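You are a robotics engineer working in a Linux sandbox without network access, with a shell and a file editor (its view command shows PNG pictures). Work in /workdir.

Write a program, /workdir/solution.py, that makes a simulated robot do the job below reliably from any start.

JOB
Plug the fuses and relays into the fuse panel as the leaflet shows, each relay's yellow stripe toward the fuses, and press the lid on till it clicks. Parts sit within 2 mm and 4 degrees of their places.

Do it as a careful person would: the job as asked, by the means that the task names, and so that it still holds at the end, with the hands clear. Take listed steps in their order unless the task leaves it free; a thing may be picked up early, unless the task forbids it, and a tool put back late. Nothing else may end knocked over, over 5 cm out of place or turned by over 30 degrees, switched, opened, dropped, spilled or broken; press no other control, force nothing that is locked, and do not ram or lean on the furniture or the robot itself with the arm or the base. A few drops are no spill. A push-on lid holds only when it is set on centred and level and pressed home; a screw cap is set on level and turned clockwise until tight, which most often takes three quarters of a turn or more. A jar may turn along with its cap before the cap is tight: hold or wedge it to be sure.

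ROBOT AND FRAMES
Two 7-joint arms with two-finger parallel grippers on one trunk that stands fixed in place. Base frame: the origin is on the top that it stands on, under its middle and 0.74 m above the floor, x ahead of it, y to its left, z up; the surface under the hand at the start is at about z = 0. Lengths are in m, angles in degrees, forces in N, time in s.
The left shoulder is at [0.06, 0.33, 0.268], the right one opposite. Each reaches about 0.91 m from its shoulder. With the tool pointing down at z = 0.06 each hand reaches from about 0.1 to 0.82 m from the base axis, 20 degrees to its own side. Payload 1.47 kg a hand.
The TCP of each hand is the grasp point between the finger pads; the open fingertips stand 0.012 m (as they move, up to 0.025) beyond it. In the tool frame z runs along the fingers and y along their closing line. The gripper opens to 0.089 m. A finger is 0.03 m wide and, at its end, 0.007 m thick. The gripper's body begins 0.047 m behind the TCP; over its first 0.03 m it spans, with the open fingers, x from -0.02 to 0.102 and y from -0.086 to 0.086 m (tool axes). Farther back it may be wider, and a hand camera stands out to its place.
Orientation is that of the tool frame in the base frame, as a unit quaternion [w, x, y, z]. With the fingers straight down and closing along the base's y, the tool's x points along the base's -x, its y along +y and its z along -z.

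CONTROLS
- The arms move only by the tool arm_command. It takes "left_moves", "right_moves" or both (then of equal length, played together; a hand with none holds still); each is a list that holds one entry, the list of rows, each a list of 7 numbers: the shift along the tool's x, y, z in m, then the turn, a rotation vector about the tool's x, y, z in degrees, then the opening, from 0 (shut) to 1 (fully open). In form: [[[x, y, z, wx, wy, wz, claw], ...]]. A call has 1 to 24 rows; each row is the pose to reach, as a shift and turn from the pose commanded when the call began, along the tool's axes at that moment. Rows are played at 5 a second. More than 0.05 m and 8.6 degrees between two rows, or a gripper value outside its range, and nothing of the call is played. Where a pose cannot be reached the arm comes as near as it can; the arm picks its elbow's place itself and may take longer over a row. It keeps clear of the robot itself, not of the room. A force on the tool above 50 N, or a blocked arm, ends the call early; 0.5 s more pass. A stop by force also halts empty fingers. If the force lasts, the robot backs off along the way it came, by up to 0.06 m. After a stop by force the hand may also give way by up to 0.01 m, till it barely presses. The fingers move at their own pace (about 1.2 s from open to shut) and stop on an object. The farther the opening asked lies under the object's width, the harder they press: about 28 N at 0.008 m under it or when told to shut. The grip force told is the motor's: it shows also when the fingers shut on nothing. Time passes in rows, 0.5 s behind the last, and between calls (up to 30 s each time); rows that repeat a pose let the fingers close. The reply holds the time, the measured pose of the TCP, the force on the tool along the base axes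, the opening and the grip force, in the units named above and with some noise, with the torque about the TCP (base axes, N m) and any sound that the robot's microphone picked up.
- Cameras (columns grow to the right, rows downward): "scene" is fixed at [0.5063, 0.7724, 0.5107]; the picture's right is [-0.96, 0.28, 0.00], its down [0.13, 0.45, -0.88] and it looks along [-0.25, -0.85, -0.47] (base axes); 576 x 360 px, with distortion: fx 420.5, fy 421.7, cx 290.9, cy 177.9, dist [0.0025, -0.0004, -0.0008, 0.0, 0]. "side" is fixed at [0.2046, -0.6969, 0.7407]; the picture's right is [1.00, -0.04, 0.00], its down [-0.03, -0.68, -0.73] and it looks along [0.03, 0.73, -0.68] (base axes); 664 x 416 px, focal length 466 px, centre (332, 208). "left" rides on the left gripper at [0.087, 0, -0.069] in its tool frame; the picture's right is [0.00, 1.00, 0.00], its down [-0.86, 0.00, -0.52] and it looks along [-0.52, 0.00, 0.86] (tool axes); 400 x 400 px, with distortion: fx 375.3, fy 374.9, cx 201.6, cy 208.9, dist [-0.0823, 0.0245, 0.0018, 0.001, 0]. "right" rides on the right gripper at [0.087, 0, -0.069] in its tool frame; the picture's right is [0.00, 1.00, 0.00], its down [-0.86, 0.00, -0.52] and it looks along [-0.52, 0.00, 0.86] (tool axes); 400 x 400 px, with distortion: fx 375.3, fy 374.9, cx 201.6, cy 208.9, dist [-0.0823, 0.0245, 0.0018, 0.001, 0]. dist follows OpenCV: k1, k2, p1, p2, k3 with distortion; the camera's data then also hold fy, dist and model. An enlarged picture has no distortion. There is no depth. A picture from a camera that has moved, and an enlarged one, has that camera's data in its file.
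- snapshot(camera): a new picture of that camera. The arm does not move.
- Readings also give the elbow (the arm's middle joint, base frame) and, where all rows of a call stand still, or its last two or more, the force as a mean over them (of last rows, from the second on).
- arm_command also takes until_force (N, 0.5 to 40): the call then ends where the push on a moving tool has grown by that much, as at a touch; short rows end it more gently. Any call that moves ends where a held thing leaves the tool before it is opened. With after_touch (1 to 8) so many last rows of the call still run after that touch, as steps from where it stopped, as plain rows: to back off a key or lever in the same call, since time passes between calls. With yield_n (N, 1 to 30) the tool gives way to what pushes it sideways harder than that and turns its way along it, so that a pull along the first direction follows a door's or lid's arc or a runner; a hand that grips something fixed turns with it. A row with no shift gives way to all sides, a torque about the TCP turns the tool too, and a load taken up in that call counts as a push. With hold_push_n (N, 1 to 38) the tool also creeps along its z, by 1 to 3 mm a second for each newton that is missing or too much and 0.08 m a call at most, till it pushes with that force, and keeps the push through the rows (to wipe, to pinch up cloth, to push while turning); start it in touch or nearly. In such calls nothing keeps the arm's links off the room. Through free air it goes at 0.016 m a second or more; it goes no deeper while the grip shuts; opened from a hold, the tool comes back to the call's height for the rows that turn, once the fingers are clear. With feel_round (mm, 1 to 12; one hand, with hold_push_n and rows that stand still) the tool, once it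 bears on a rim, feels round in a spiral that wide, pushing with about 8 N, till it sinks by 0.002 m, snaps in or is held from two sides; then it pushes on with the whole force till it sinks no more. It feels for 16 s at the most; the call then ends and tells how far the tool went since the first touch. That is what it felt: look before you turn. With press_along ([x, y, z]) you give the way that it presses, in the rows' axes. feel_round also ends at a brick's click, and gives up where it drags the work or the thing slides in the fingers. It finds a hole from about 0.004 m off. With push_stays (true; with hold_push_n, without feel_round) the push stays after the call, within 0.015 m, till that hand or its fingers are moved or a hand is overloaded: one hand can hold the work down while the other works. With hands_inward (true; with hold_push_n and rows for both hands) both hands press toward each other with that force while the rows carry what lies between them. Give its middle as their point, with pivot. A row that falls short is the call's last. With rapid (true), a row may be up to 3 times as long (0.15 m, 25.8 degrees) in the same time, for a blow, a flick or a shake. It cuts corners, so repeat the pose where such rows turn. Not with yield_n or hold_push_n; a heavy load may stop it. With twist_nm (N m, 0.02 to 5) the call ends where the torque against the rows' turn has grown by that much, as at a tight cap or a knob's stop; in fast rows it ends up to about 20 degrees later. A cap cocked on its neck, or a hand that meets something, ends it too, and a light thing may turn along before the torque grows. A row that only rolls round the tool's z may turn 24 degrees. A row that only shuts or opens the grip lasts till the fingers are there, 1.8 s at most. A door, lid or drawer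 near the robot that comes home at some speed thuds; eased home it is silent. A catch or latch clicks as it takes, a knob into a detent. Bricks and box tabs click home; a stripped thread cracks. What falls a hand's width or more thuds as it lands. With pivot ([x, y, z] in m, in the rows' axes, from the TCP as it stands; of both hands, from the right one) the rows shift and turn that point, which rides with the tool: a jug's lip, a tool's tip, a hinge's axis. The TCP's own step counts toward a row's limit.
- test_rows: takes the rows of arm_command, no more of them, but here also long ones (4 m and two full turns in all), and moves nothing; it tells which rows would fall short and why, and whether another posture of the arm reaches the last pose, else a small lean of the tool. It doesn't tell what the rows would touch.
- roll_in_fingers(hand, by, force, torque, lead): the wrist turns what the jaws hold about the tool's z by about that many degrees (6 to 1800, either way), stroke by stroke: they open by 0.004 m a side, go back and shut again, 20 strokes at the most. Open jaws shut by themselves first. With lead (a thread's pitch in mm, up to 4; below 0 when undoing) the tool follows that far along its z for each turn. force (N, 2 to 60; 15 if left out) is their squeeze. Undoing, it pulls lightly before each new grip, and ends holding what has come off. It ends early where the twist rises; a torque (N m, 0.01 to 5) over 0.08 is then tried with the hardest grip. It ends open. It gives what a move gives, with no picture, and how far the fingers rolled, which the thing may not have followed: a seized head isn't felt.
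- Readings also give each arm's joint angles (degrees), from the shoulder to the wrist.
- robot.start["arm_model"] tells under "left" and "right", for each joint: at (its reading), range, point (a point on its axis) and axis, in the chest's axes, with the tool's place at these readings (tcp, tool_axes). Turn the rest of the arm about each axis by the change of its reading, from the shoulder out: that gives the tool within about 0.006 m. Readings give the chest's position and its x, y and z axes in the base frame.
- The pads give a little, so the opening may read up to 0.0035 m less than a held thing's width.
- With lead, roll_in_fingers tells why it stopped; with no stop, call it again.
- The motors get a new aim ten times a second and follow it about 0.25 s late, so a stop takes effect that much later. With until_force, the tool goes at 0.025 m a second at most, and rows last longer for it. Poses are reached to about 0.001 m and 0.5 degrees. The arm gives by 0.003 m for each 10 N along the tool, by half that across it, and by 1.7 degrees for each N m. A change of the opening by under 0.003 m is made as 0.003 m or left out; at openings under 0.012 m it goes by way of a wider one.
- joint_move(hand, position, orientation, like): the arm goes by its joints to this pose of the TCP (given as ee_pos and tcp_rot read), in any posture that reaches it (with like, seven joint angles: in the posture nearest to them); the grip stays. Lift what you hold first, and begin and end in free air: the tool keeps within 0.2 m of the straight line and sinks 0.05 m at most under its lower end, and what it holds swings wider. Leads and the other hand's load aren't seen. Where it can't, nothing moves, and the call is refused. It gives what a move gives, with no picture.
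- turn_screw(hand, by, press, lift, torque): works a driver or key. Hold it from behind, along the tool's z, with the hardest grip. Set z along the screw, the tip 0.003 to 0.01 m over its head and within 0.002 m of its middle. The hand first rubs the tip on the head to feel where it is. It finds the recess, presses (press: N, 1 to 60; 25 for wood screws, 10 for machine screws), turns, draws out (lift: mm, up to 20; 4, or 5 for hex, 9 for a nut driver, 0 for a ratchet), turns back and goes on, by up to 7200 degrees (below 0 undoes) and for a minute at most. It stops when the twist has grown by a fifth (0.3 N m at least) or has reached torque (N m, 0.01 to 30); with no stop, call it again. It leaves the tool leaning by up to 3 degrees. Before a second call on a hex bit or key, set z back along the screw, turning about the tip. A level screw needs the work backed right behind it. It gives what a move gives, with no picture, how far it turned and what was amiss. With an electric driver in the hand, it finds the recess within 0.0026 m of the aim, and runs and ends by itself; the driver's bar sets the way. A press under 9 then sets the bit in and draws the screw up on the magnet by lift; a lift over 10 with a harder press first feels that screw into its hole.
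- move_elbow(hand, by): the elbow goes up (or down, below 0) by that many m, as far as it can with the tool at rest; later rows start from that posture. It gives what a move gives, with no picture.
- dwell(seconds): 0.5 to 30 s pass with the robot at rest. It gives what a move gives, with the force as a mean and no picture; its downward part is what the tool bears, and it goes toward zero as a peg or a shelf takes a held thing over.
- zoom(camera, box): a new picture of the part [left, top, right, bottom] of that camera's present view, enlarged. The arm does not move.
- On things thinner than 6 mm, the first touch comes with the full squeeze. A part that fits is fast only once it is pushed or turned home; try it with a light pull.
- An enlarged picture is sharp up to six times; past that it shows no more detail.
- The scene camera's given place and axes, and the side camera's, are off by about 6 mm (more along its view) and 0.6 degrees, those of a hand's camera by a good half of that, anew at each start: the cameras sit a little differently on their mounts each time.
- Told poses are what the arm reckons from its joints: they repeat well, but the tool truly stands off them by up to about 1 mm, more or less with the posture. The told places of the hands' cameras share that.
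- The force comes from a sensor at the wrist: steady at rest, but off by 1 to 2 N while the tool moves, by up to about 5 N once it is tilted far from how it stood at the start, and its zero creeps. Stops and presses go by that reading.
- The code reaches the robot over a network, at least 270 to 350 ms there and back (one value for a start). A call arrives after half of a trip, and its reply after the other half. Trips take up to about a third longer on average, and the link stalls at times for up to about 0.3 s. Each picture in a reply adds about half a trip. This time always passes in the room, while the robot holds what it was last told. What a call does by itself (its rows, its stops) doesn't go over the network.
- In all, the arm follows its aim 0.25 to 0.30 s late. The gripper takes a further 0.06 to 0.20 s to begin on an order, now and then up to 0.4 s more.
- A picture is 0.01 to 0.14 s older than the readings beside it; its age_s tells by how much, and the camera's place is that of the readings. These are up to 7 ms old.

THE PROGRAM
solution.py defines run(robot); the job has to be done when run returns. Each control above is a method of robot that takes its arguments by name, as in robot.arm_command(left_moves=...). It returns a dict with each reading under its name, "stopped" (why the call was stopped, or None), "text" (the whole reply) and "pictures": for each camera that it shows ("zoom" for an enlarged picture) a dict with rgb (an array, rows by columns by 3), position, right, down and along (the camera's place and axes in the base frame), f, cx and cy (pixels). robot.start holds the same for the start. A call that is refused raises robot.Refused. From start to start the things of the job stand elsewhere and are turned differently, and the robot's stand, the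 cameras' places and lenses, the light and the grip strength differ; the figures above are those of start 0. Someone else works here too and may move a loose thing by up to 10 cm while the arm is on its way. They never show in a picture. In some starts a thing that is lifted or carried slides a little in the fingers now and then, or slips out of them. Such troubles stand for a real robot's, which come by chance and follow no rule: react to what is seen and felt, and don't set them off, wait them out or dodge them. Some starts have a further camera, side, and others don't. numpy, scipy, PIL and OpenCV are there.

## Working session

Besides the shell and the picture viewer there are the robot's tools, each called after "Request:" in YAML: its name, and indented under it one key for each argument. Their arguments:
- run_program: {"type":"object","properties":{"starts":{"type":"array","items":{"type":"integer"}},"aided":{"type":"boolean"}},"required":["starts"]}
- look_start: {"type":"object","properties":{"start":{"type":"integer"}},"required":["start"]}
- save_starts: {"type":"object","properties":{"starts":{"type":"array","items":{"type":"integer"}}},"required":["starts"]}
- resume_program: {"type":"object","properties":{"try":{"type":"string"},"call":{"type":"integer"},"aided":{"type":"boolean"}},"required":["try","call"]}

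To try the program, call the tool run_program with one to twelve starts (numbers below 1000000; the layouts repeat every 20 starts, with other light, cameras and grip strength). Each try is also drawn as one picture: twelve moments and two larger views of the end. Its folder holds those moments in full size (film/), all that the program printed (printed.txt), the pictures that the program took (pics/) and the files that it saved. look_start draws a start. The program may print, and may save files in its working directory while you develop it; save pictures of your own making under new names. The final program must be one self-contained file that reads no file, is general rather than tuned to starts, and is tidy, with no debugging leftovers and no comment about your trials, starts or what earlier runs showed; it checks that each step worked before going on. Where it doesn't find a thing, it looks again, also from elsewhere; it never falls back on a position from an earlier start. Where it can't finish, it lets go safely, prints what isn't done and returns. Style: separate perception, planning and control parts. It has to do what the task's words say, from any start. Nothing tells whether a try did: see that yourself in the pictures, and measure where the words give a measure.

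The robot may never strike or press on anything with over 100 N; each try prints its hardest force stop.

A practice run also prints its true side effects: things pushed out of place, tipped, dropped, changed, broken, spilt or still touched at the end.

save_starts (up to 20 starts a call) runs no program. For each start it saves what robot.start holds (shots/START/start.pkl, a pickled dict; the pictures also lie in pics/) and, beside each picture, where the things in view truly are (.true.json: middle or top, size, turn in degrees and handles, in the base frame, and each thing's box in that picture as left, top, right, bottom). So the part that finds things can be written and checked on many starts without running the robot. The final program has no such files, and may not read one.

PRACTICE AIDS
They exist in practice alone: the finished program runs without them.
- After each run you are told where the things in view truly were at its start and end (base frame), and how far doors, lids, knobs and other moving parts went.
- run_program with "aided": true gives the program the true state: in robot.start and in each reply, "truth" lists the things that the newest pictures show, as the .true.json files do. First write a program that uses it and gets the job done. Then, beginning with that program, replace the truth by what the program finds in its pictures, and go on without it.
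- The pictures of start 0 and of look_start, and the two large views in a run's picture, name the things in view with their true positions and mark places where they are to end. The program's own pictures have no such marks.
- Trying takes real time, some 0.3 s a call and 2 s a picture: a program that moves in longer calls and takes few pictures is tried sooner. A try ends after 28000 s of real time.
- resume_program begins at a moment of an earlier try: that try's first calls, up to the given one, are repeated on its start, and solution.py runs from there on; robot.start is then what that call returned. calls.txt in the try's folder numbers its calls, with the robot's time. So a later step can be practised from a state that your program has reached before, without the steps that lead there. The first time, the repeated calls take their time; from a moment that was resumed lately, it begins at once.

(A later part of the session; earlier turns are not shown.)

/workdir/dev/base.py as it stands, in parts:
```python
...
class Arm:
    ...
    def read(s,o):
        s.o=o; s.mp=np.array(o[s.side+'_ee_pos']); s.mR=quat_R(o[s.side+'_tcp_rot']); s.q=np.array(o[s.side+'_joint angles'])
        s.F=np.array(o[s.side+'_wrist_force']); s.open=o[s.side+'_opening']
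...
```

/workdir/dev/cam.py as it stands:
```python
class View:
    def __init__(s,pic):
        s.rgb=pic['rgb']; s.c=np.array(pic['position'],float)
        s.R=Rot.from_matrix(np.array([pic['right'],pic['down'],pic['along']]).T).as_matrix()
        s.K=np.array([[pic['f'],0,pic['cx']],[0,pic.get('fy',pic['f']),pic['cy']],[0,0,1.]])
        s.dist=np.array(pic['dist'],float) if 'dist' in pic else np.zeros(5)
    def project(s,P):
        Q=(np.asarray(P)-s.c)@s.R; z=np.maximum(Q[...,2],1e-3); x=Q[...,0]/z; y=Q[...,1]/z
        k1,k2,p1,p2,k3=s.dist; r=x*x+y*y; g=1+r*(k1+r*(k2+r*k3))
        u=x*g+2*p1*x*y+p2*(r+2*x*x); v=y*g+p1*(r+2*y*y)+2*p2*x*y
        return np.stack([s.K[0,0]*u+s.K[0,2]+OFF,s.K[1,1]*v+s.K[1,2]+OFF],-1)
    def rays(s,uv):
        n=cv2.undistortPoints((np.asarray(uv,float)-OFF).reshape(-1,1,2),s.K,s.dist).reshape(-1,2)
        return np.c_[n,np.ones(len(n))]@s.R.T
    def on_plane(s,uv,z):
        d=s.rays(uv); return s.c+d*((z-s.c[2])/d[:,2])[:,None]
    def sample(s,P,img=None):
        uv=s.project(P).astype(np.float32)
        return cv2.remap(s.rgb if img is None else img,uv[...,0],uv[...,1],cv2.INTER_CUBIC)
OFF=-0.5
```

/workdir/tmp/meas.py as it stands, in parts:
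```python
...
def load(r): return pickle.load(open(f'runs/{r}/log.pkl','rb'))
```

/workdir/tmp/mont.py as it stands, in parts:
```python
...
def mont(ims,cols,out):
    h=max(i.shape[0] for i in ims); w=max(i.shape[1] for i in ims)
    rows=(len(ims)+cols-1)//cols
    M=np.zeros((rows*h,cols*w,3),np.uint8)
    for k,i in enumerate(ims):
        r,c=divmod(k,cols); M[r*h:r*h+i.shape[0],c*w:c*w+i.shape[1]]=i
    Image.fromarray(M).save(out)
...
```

View /workdir/tmp/a.png

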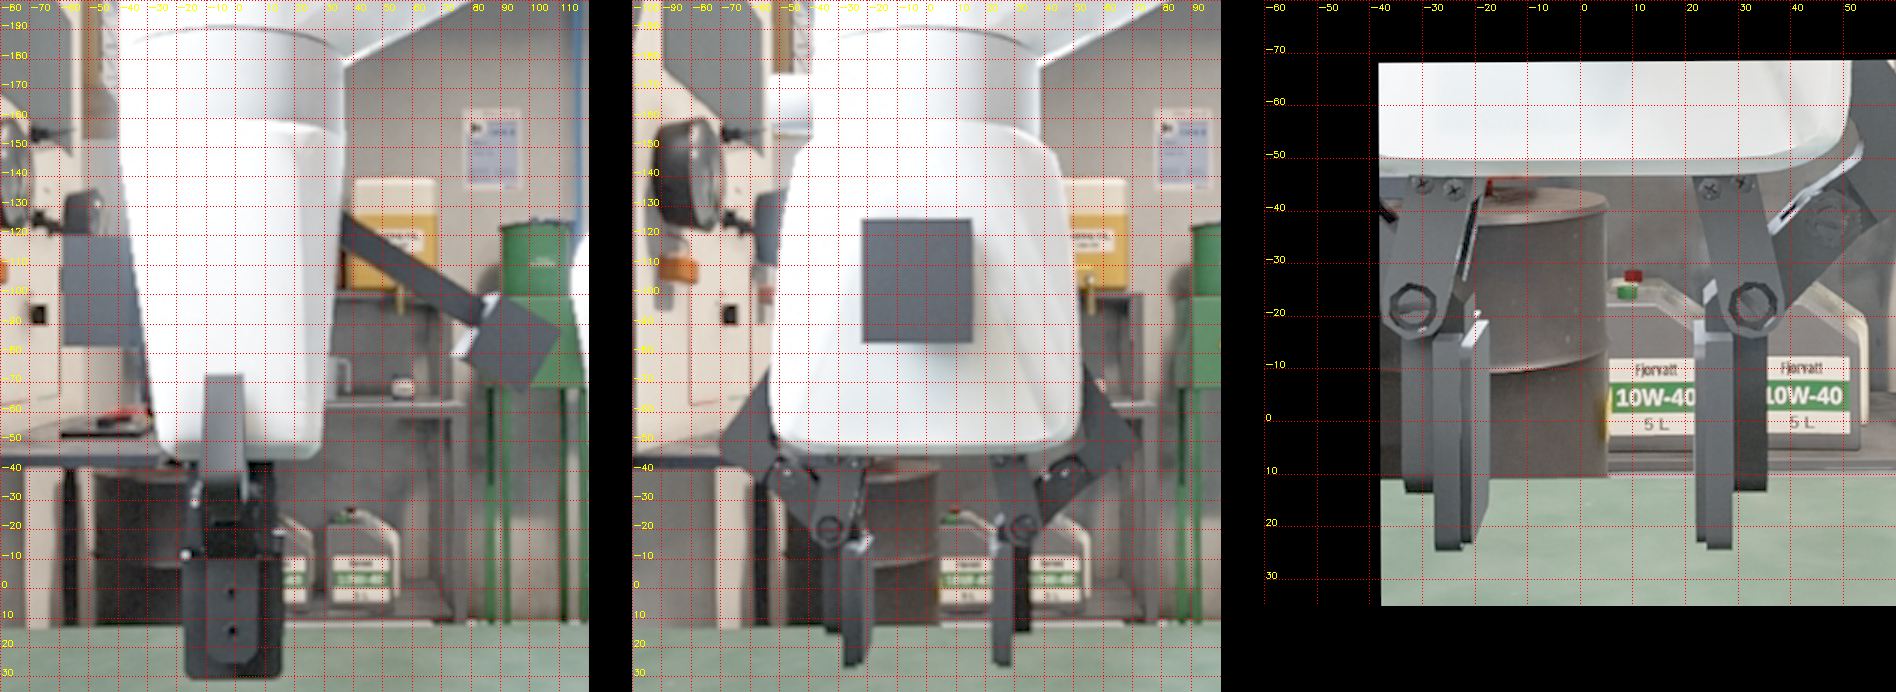

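View /workdir/tmp/b.png

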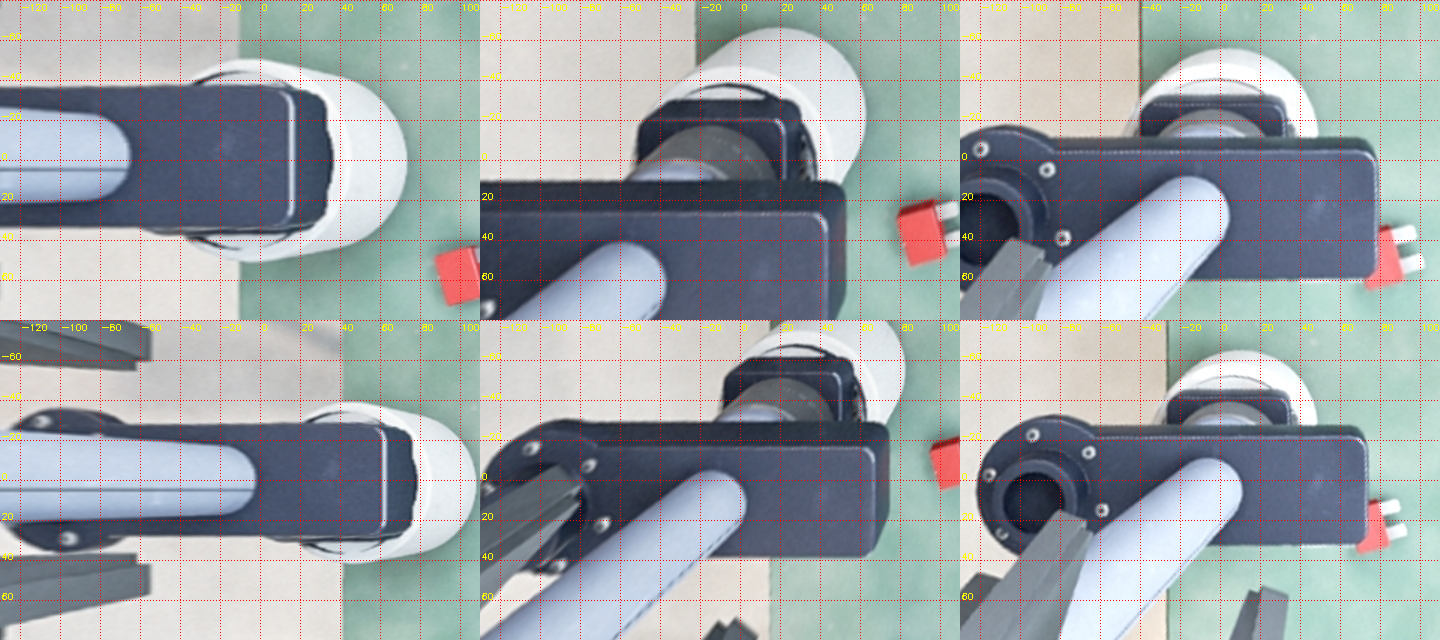

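```bash
cd /workdir; cat dev/e5.py; echo ------; cat dev/pan.py; echo -----; cat tmp/t2.py; echo ----; cat tmp/meas.py tmp/ml.py tmp/m.py tmp/mont.py
```

```text
def fetch(robot,A,B,K,c,yaw,kind):
    sg=1 if A.side=='left' else -1
    jm(B,K[B.side],[0.3,-sg*0.25,0.25],DOWN)
    c=np.array([*c,0]); d=rot([0,0,1],yaw)@[1,0,0]
    mid,tz,zc,w=(0.00445,0.0256,0.0045,0.009) if kind=='f' else (0.0065,0.030,0.014,0.028)
    cA=-0.006 if kind=='f' else -0.004
    R=frame(d,[0,0,-1]); p=c+d*(mid-cA)+[0,0,tz]
    jm(A,K[A.side],p+[0,0,0.15],R); grip(A,0.042)
    A.go(p+[0,0,0.012]); A.go(p,until_force=4)
    grip(A,0); st(A,'grip'); shot(robot,A,'grip')
    A.go(A.p+[0,0,0.15])
    H=np.array([0.27,0,0.18]); s=np.sqrt(.5)
    RA=frame([0,sg*s,-s],[0,-sg*s,-s]); oA=np.array([cA,0,tz-zc])
    jm(A,K[A.side],H-RA@oA,RA); shot(robot,A,'A')
    zb=cA+0.0165+0.025
    RB=frame([-1,0,0],RA[:,0]); pB=H-RB[:,2]*zb
    jm(B,K[B.side],pB-RB[:,2]*0.06,RB); grip(B,w+0.014)
    B.go(pB-RB[:,2]*0.025); shot(robot,B,'B1')
    B.go(pB,until_force=5)
    grip(B,0); st(B,'both')
    grip(A,0.045); A.go(A.p-RA[:,2]*0.07); shot(robot,A,'A3'); shot(robot,B,'B3')
    A.go(A.p+[0,sg*0.15,0.05])
    return zb
def probe(robot,B,sock,R,zb):
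    for dx,dy,yaw in ((0,0,0),(1,0,0),(2,0,0),(3,0,0),(-1,0,0),(-2,0,0),(0,1,0),(0,2,0),(0,-1,0),(0,-2,0),(1,0,3),(1,0,6)):
        p=sock+[dx/1e3,dy/1e3,zb+0.0127+0.002]
        B.go(p,rot([0,0,1],yaw)@R); B.go(p-[0,0,0.016],until_force=8,step=0.002)
        print(dx,dy,yaw,'left',round((B.mp[2]-sock[2]-zb)*1000,1),np.round((B.mp-sock)[:2]*1000,1),B.F)
        B.go(np.r_[B.p[:2],p[2]])
def home(robot,B,sock,R,zb):
    p=sock+[0.001,0,zb+0.0127+0.002]
    B.go(p,R); B.go(p-[0,0,0.016],until_force=6,step=0.002)
    for f in (10,15,20,25,30,35):
        B.go(B.p,hold=7,hold_push_n=f,yield_n=2); B.p=B.mp.copy(); st(B,'left %.1f f %d'%((B.mp[2]-sock[2]-zb)*1000,f))
    shot(robot,B,'I1',[130,140,270,280])
    B.go(B.p+[0,0,0.002]); st(B,'pull');B.go(B.p+[0,0,0.002]); st(B,'pull')
    B.go(B.p-[0,0,0.003]); grip(B,B.open+0.008); B.go(B.p+[0,0,0.1]); shot(robot,B,'done')
def run(robot):
    L=Arm(robot,'left'); Rr=Arm(robot,'right'); K={s:Kin(robot.start,s) for s in('left','right')}
    zb=fetch(robot,L,Rr,K,[0.362,0.309],-51,'f')
    sock=np.array([0.3093,-0.0497,0.0372])+[-0.0243,0.0775-3*0.031,0]
    Rr.go(sock+[0,0,0.1],DOWN); probe(robot,Rr,sock,DOWN,zb); home(robot,Rr,sock,DOWN,zb)
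    jm(Rr,K['right'],[0.3,-0.25,0.25],DOWN)
    zb=fetch(robot,Rr,L,K,[0.457,-0.324],-85,'r')
    Rp=rot([0,0,1],0.5); sock=np.array([0.3106,-0.0506,0.0372])+Rp@[0.0237,0.06975-3*0.0465,0]
    L.go(sock+[0,0,0.12],Rp@DOWN); shot(robot,L,'top');  probe(robot,L,sock,Rp@DOWN,zb); home(robot,L,sock,Rp@DOWN,zb)
------
from scipy.optimize import least_squares
FX,RX=-0.0235,0.023
def slots(FX=FX,RX=RX,a=0.008,b=0.008):
    S=[]
    for k in range(6):
        for d in(-a,a): S.append((FX+d,0.075-0.03*k,0.0103,0.0039))
    for k in range(4):
        y=0.0675-0.045*k
        S+=[(RX-b,y,0.0087,0.0039),(RX,y+b,0.0087,0.0039),(RX,y-b,0.0087,0.0039),(RX+b,y,0.0039,0.0087)]
    return np.array(S)
def match_slots(v,R,t,S,search=0.002,s=0.0002):
    g=cv2.cvtColor(v.rgb,cv2.COLOR_RGB2GRAY).astype(np.float32)
    out=[]
    for k,(x,y,a,b) in enumerate(S):
        nx,ny,m=int((a/2+.0014)/s),int((b/2+.0014)/s),int(search/s)
        X,Y=np.meshgrid(np.arange(-nx,nx+1)*s,np.arange(-ny,ny+1)*s,indexing='ij')
        d=np.maximum(abs(X)-a/2,abs(Y)-b/2); T=np.exp(-(d/0.0006)**2).astype(np.float32)
        X,Y=np.meshgrid(np.arange(-nx-m,nx+m+1)*s+x,np.arange(-ny-m,ny+m+1)*s+y,indexing='ij')
        P=np.stack([X,Y,0*X],-1)@R.T+t
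        uv=v.project(P[[nx//4+m,-nx//4-m-1]][:,[m,-m-1]])
        if uv.min()<1 or uv.max()>398: continue
        C=cv2.matchTemplate(v.sample(P,g),T,cv2.TM_CCOEFF_NORMED)
        i,j=np.unravel_index(C.argmax(),C.shape)
        if C[i,j]<0.5 or min(i,j)==0 or max(i,j)==2*m: continue
        di=(C[i-1,j]-C[i+1,j])/(2*(C[i-1,j]-2*C[i,j]+C[i+1,j])); dj=(C[i,j-1]-C[i,j+1])/(2*(C[i,j-1]-2*C[i,j]+C[i,j+1]))
        out.append((k,*v.project(R@[x+(i+di-m)*s,y+(j+dj-m)*s,0]+t),C[i,j]))
    return np.array(out)
-----
exec(open('dev/base.py').read()); exec(open('dev/cam.py').read()); exec(open('dev/pan.py').read())
np.set_printoptions(precision=2,suppress=True,linewidth=170)
obs=pickle.load(open('tmp/obs.pkl','rb')); R0=rot([0,0,1],0.3); t0=np.array([0.3132,-0.0438,0.0416])
def pose(x): return Rot.from_rotvec(x[3:6]).as_matrix()@R0,t0+x[:3]
for side in('left','right'):
  for OFF in (-0.5,0):
   for ff in (0,1):
    O=[o for i,o in enumerate(obs) if o[0][1]==side and len(o[1])>8 and i!=18]
    def f(x,sep=False):
        S=slots(FX,RX+x[12],0.008+x[13],0.008+x[14])*(1+x[15]); R,t=pose(x); res=[]
        for l,k,uv in O:
            v=View(l[2]); v.c=v.c+v.R@x[6:9]; v.R=v.R@Rot.from_rotvec(x[9:12]).as_matrix(); v.K[0,0]*=1+ff*x[16]; v.K[1,1]*=1+ff*x[16]
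            res.append((v.project(np.c_[S[k,:2],0*k]@R.T+t)-uv)*375/v.K[0,0])
        return res if sep else np.concatenate(res).ravel()
    r=least_squares(f,np.zeros(17),x_scale=[1e-3]*3+[1e-2]*3+[1e-3]*3+[1e-2]*3+[1e-3]*3+[1e-2]*2); x=r.x
    print(side,OFF,(t0+x[:3])*1000,np.degrees(x[3:6]),'cam',x[6:9]*1000,np.degrees(x[9:12]),x[12:]*1000,r.fun.std())
  print(np.array([r.mean(0) for r in f(x,True)]).T)
----
exec(open('dev/base.py').read()); exec(open('dev/cam.py').read())
import sys; sys.path.insert(0,'tmp')
from mont import mont
np.set_printoptions(precision=1,suppress=True,linewidth=170)
CAL={'left':[0.52,-1.34,-3.99,0.28,-0.27,-0.53],'right':[-4.85,-2.86,-4.08,0.24,-0.2,0.34]}
def V(l):
    v=View(l[2])
    if l[1] in CAL:
        c=np.array(CAL[l[1]]); v.c=v.c+v.R@c[:3]/1e3; v.R=v.R@Rot.from_rotvec(np.radians(c[3:])).as_matrix()
    return v
def ortho(v,o,a,b,ra,rb,s,grid=0.01,gamma=0.6):
    A,B=np.meshgrid(np.arange(*ra,s),np.arange(*rb,s))
    im=v.sample(np.array(o)+A[...,None]*np.array(a)+B[...,None]*np.array(b))
    im=((im/255.)**gamma*255).astype(np.uint8)
    for g in np.arange(np.ceil(ra[0]/grid),ra[1]/grid):
        x=int(round((g*grid-ra[0])/s)); im[::3,min(x,im.shape[1]-1)]=(255,0,0); cv2.putText(im,str(int(round(g*grid*1000))),(x+1,10),0,0.3,(255,255,0))
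    for g in np.arange(np.ceil(rb[0]/grid),rb[1]/grid):
        y=int(round((g*grid-rb[0])/s)); im[min(y,im.shape[0]-1),::3]=(255,0,0); cv2.putText(im,str(int(round(g*grid*1000))),(1,y-1),0,0.3,(255,255,0))
    return im
def load(r): return pickle.load(open(f'runs/{r}/log.pkl','rb'))
import pickle,sys,cv2,glob
sys.path.insert(0,'/workdir/tmp')
from mont import mont
# ml.py rundir cols scale [tags...]
L=pickle.load(open(sys.argv[1]+'/log.pkl','rb')); sc=float(sys.argv[3]); tags=sys.argv[4:]
ims=[]
for l in L:
    if tags and not any(l[0].startswith(t) for t in tags): continue
    im=l[2]['rgb']; f=400*sc/max(im.shape[:2]); im=cv2.resize(im,None,fx=f,fy=f,interpolation=cv2.INTER_CUBIC); cv2.putText(im,l[0]+' '+l[1],(3,14),0,0.5,(255,0,255),1); ims.append(im)
mont(ims,int(sys.argv[2]),'/workdir/tmp/a.png')
import sys,numpy as np
from PIL import Image
sys.path.insert(0,'/workdir/tmp')
from mont import mont
# usage: m.py out cols scale rot180 files...
out,cols,sc,r=sys.argv[1],int(sys.argv[2]),float(sys.argv[3]),int(sys.argv[4])
ims=[]
from PIL import ImageDraw
for f in sys.argv[5:]:
    i=Image.open(f).convert('RGB'); 
    if r: i=i.rotate(180)
    i=i.resize((int(i.width*sc),int(i.height*sc)),Image.BICUBIC)
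    ImageDraw.Draw(i).text((2,2),f.split('/')[-1],fill=(255,0,255))
    ims.append(np.array(i))
mont(ims,cols,out)
import sys,pickle,numpy as np,cv2
from PIL import Image
def mont(ims,cols,out):
    h=max(i.shape[0] for i in ims); w=max(i.shape[1] for i in ims)
    rows=(len(ims)+cols-1)//cols
    M=np.zeros((rows*h,cols*w,3),np.uint8)
    for k,i in enumerate(ims):
        r,c=divmod(k,cols); M[r*h:r*h+i.shape[0],c*w:c*w+i.shape[1]]=i
    Image.fromarray(M).save(out)
if __name__=='__main__':
    S=[pickle.load(open(f'shots/{i}/start.pkl','rb')) for i in range(20)]
    for i,s in enumerate(S): print(i,{k:v['rgb'].shape for k,v in s['pictures'].items()}, s['pictures']['scene']['position'], s['left_ee_pos'], s['right_ee_pos'], s['pictures']['left']['f'], s['pictures']['left'].get('dist'))
    mont([s['pictures']['scene']['rgb'] for s in S[:9]],3,'tmp/a.png')
    mont([s['pictures']['scene']['rgb'] for s in S[9:]],3,'tmp/b.png')
```

```bash
cd /workdir; cat dev/e1.py dev/e6.py; python3 -c "
import json
t=json.load(open('shots/1/pics/000_scene.true.json'))
print(json.dumps(t)[:2500])
"; ls shots/1/pics runs/004_start1 runs/004_start1/pics
```

```text
def run(robot):
    L=Arm(robot,'left'); Rr=Arm(robot,'right')
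    print(robot.start.get('truth'))
    print([a for a in dir(robot) if not a.startswith('_')])
    o=L.go([0.35,0.33,0.33])
    print(o['text']); print(o.keys(), o['pictures'].keys())
    R=rot([0,1,0],-25)@DOWN
    o=Rr.look([0.63,-0.127,0.133],R,0.45)
    print(o['text'])
    o=robot.snapshot(camera='right'); print(o['text'])
    for b in ([0,0,200,200],[200,0,400,200],[0,150,200,350],[200,150,400,350]):
        o=robot.zoom(camera='right',box=b); p=o['pictures']['zoom']; print({k:(v.shape if k=='rgb' else v) for k,v in p.items()})
    print(o['text'])
    R=rot([0,1,0],31)@DOWN
    o=Rr.look([0.31,-0.05,0.03],R,0.3)
    print(o['text'])
    o=robot.snapshot(camera='right')
    o=robot.zoom(camera='right',box=[50,50,350,350])
    o=robot.zoom(camera='right',box=[150,150,250,250])
def run(robot):
    L=Arm(robot,'left'); B=Arm(robot,'right'); K={s:Kin(robot.start,s) for s in('left','right')}
    jm(L,K['left'],[0.3,0.3,0.25],DOWN)
    c=np.array([0.428,-0.055,0.061]); R=rot([0,0,1],88)@DOWN
    for yaw,tilt in ():
        Rv=rot([0,0,1],yaw)@rot([0,1,0],tilt)@DOWN
        jm(B,K['right'],campose(c,Rv,0.27),Rv); shot(robot,B,'lid'); shot(robot,B,'lidz',[140,148,264,272])
    jm(B,K['right'],c+[0,0,0.12],R); grip(B,0.03); B.go(c+[0,0,0.03]); shot(robot,B,'pre')
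    B.go(c+[0,0,0.0],until_force=3); st(B,'touch'); B.go(B.mp+[0,0,0.001]); z0=B.p[2]
    grip(B,0); st(B,'grip'); shot(robot,B,'grip')
    B.go(B.p+[0,0,0.08],hold=3); st(B,'lift'); shot(robot,B,'lift')
    R=rot([0,0,1],90)@DOWN; t=np.array([0.309,-0.0497,0])
    B.go(t+[0,0,z0+0.06],R)
    Rv=rot([0,0,1],90)@rot([0,1,0],-30)@DOWN
    for dx,dy,yaw in ((0,0,0),(1,0,0),(2,0,0),(3,0,0),(-2,0,0),(0,2,0),(0,3,0),(0,-2,0),(0,0,1.5),(0,0,0)):
        p=t+[dx/1e3,dy/1e3,z0+0.041]
        B.go(p,rot([0,0,1],yaw)@R); B.go(p-[0,0,0.02],until_force=5,step=0.002)
        print(dx,dy,yaw,'h',round((B.mp[2]-z0)*1000,1),np.round((B.mp-t)[:2]*1000,1),B.F)
        if (dx,dy,yaw)==(0,0,0): far(robot,'rest','scene',[0.31,0.03,0.04]); shot(robot,B,'rest')
        B.go(np.r_[B.p[:2],p[2]])
    B.go(p-[0,0,0.02],until_force=5,step=0.002)
    for f in (10,15,20,25,30,35,38):
        B.go(B.p,hold=7,hold_push_n=f); B.p=B.mp.copy(); st(B,'h %.1f f %d'%((B.mp[2]-z0)*1000,f))
    far(robot,'home','scene',[0.31,0.03,0.04]); shot(robot,B,'home')
    for k in range(4): B.go(B.p+[0,0,0.004]); st(B,'pull')
    grip(B,0.03); B.go(B.p+[0,0,0.1]); jm(B,K['right'],[0.3,-0.25,0.2],DOWN)
    for yaw,tilt in ((180,-15),(130,-15),(110,10)):
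        Rv=rot([0,0,1],yaw)@rot([0,1,0],tilt)@DOWN
        jm(B,K['right'],campose([0,0,0.08],Rv,0.33),Rv); shot(robot,B,'pole')
    jm(B,K['right'],[0.3,-0.1,0.15],DOWN); 
    Rv=rot([0,0,1],-90)@rot([0,1,0],-59)@DOWN
    jm(L,K['left'],campose([0.28,-0.1,0.23],Rv,0.33),Rv); shot(robot,L,'hand')
    grip(B,0.042); jm(B,K['right'],[0.3,-0.1,0.15],rot([0,0,1],90)@DOWN); shot(robot,L,'hand');  shot(robot,L,'hand',[130,60,270,200])
{"time_s": 0.0, "things": [{"name": "maxi fuse", "centre": [0.262, 0.075, 0.01], "size": [0.009, 0.029, 0.034], "yaw": 86.0, "tilt": 86, "foot_top_z": [-0.001, 0.021], "box": [240, 202, 248, 211]}, {"name": "maxi fuse", "centre": [0.331, 0.072, 0.004], "size": [0.009, 0.029, 0.034], "yaw": -101.0, "tilt": 90, "foot_top_z": [0.0, 0.009], "box": [239, 186, 248, 194]}, {"name": "maxi fuse", "centre": [0.106, -0.112, 0.004], "size": [0.009, 0.029, 0.034], "yaw": -44.0, "tilt": 90, "foot_top_z": [0.0, 0.009], "box": [299, 234, 311, 247]}, {"name": "maxi fuse", "centre": [0.349, 0.293, 0.004], "size": [0.009, 0.029, 0.034], "yaw": 14.0, "tilt": 90, "foot_top_z": [0.0, 0.009], "box": [177, 191, 186, 202]}, {"name": "maxi fuse", "centre": [0.439, 0.146, 0.004], "size": [0.009, 0.029, 0.034], "yaw": -75.0, "tilt": 90, "foot_top_z": [0.0, 0.009], "box": [216, 165, 226, 173]}, {"name": "maxi fuse", "centre": [0.376, 0.187, 0.004], "size": [0.009, 0.029, 0.034], "yaw": -127.0, "tilt": 90, "foot_top_z": [0.0, 0.009], "box": [206, 181, 217, 190]}, {"name": "plug-in relay", "centre": [0.123, -0.171, 0.014], "size": [0.028, 0.028, 0.037], "yaw": -80.0, "tilt": 90, "foot_top_z": [0.0, 0.028], "box": [315, 225, 328, 238]}, {"name": "plug-in relay", "centre": [0.4, -0.392, 0.014], "size": [0.028, 0.028, 0.037], "yaw": -138.0, "tilt": 90, "foot_top_z": [0.0, 0.028],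 "box": [350, 148, 361, 159]}, {"name": "plug-in relay", "centre": [0.34, -0.279, 0.014], "size": [0.028, 0.028, 0.037], "yaw": 117.0, "tilt": 90, "foot_top_z": [0.0, 0.028], "box": [329, 166, 340, 175]}, {"name": "plug-in relay", "centre": [0.409, -0.282, 0.014], "size": [0.028, 0.028, 0.037], "yaw": 4.0, "tilt": 90, "foot_top_z": [0.0, 0.028], "box": [325, 152, 334, 163]}, {"name": "fuse panel lid", "centre": [0.413, -0.075, 0.031], "size": [0.204, 0.11, 0.061], "yaw": -94.0, "tilt": 0, "foot_top_z": [0.0, 0.061], "box": [251, 147, 306, 181]}, {"name": "fuse leaflet", "centre": [0.6, -0.074, 0.133], "size": [0.42, 0.193, 0.265], "yaw": -89.0, "tilt": 0, "foot_top_z": [0.0, 0.265], "box": [217, 60, 324, 156]}]}
runs/004_start1:
calls.txt
film
film.png
pics
printed.txt
solution.py

runs/004_start1/pics:
000_left.json
000_left.png
000_right.json
000_right.png
000_scene.json
000_scene.png
000_side.json
000_side.png
005_left.json
005_left.png
008_left.json
008_left.png
010_left.json
010_left.png
013_left.json
013_left.png
017_right.json
017_right.png
019_right.json
019_right.png
022_right.json
022_right.png
024_right.json
024_right.png
027_right.json
027_right.png
028_zoom.json
028_zoom.png

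shots/1/pics:
000_left.json
000_left.png
000_left.true.json
000_right.json
000_right.png
000_right.true.json
000_scene.json
000_scene.png
000_scene.true.json
000_side.json
000_side.png
000_side.true.json
```

```bash
cd /workdir; cat > tmp/top.py <<'EOF'
exec(open('dev/base.py').read()); exec(open('dev/cam.py').read())
import sys,json,glob
from PIL import Image
sys.path.insert(0,'tmp')
from mont import mont
def loadpic(f):
    j=json.load(open(f.replace('.png','.json'))); j['rgb']=np.array(Image.open(f).convert('RGB')); return j
ims=[]
for st in map(int,sys.argv[1:]):
    fs=sorted(glob.glob(f'runs/004_start{st}/pics/0*_[lr]*.png'))[2:10]
    s=0.0012
    X,Y=np.meshgrid(np.arange(0.62,-0.08,-s),np.arange(0.55,-0.6,-s),indexing='ij')
    P=np.stack([X,Y,0*X+0.01],-1); best=np.full(X.shape,9.); out=np.zeros(X.shape+(3,),np.uint8)
    for f in fs:
        v=View(loadpic(f)); uv=v.project(P); ok=(uv.min(-1)>1)&(uv.max(-1)<398)&(uv[...,1]<300)
        d=np.hypot(X-v.c[0],Y-v.c[1]); ok&=d<best; ok&=d<0.35
        out[ok]=v.sample(P)[ok]; best[ok]=d[ok]
    ims.append(out)
mont(ims,2,'tmp/a.png')
EOF
python3 tmp/top.py 1 3 4 5
```

```text
(no output)
```

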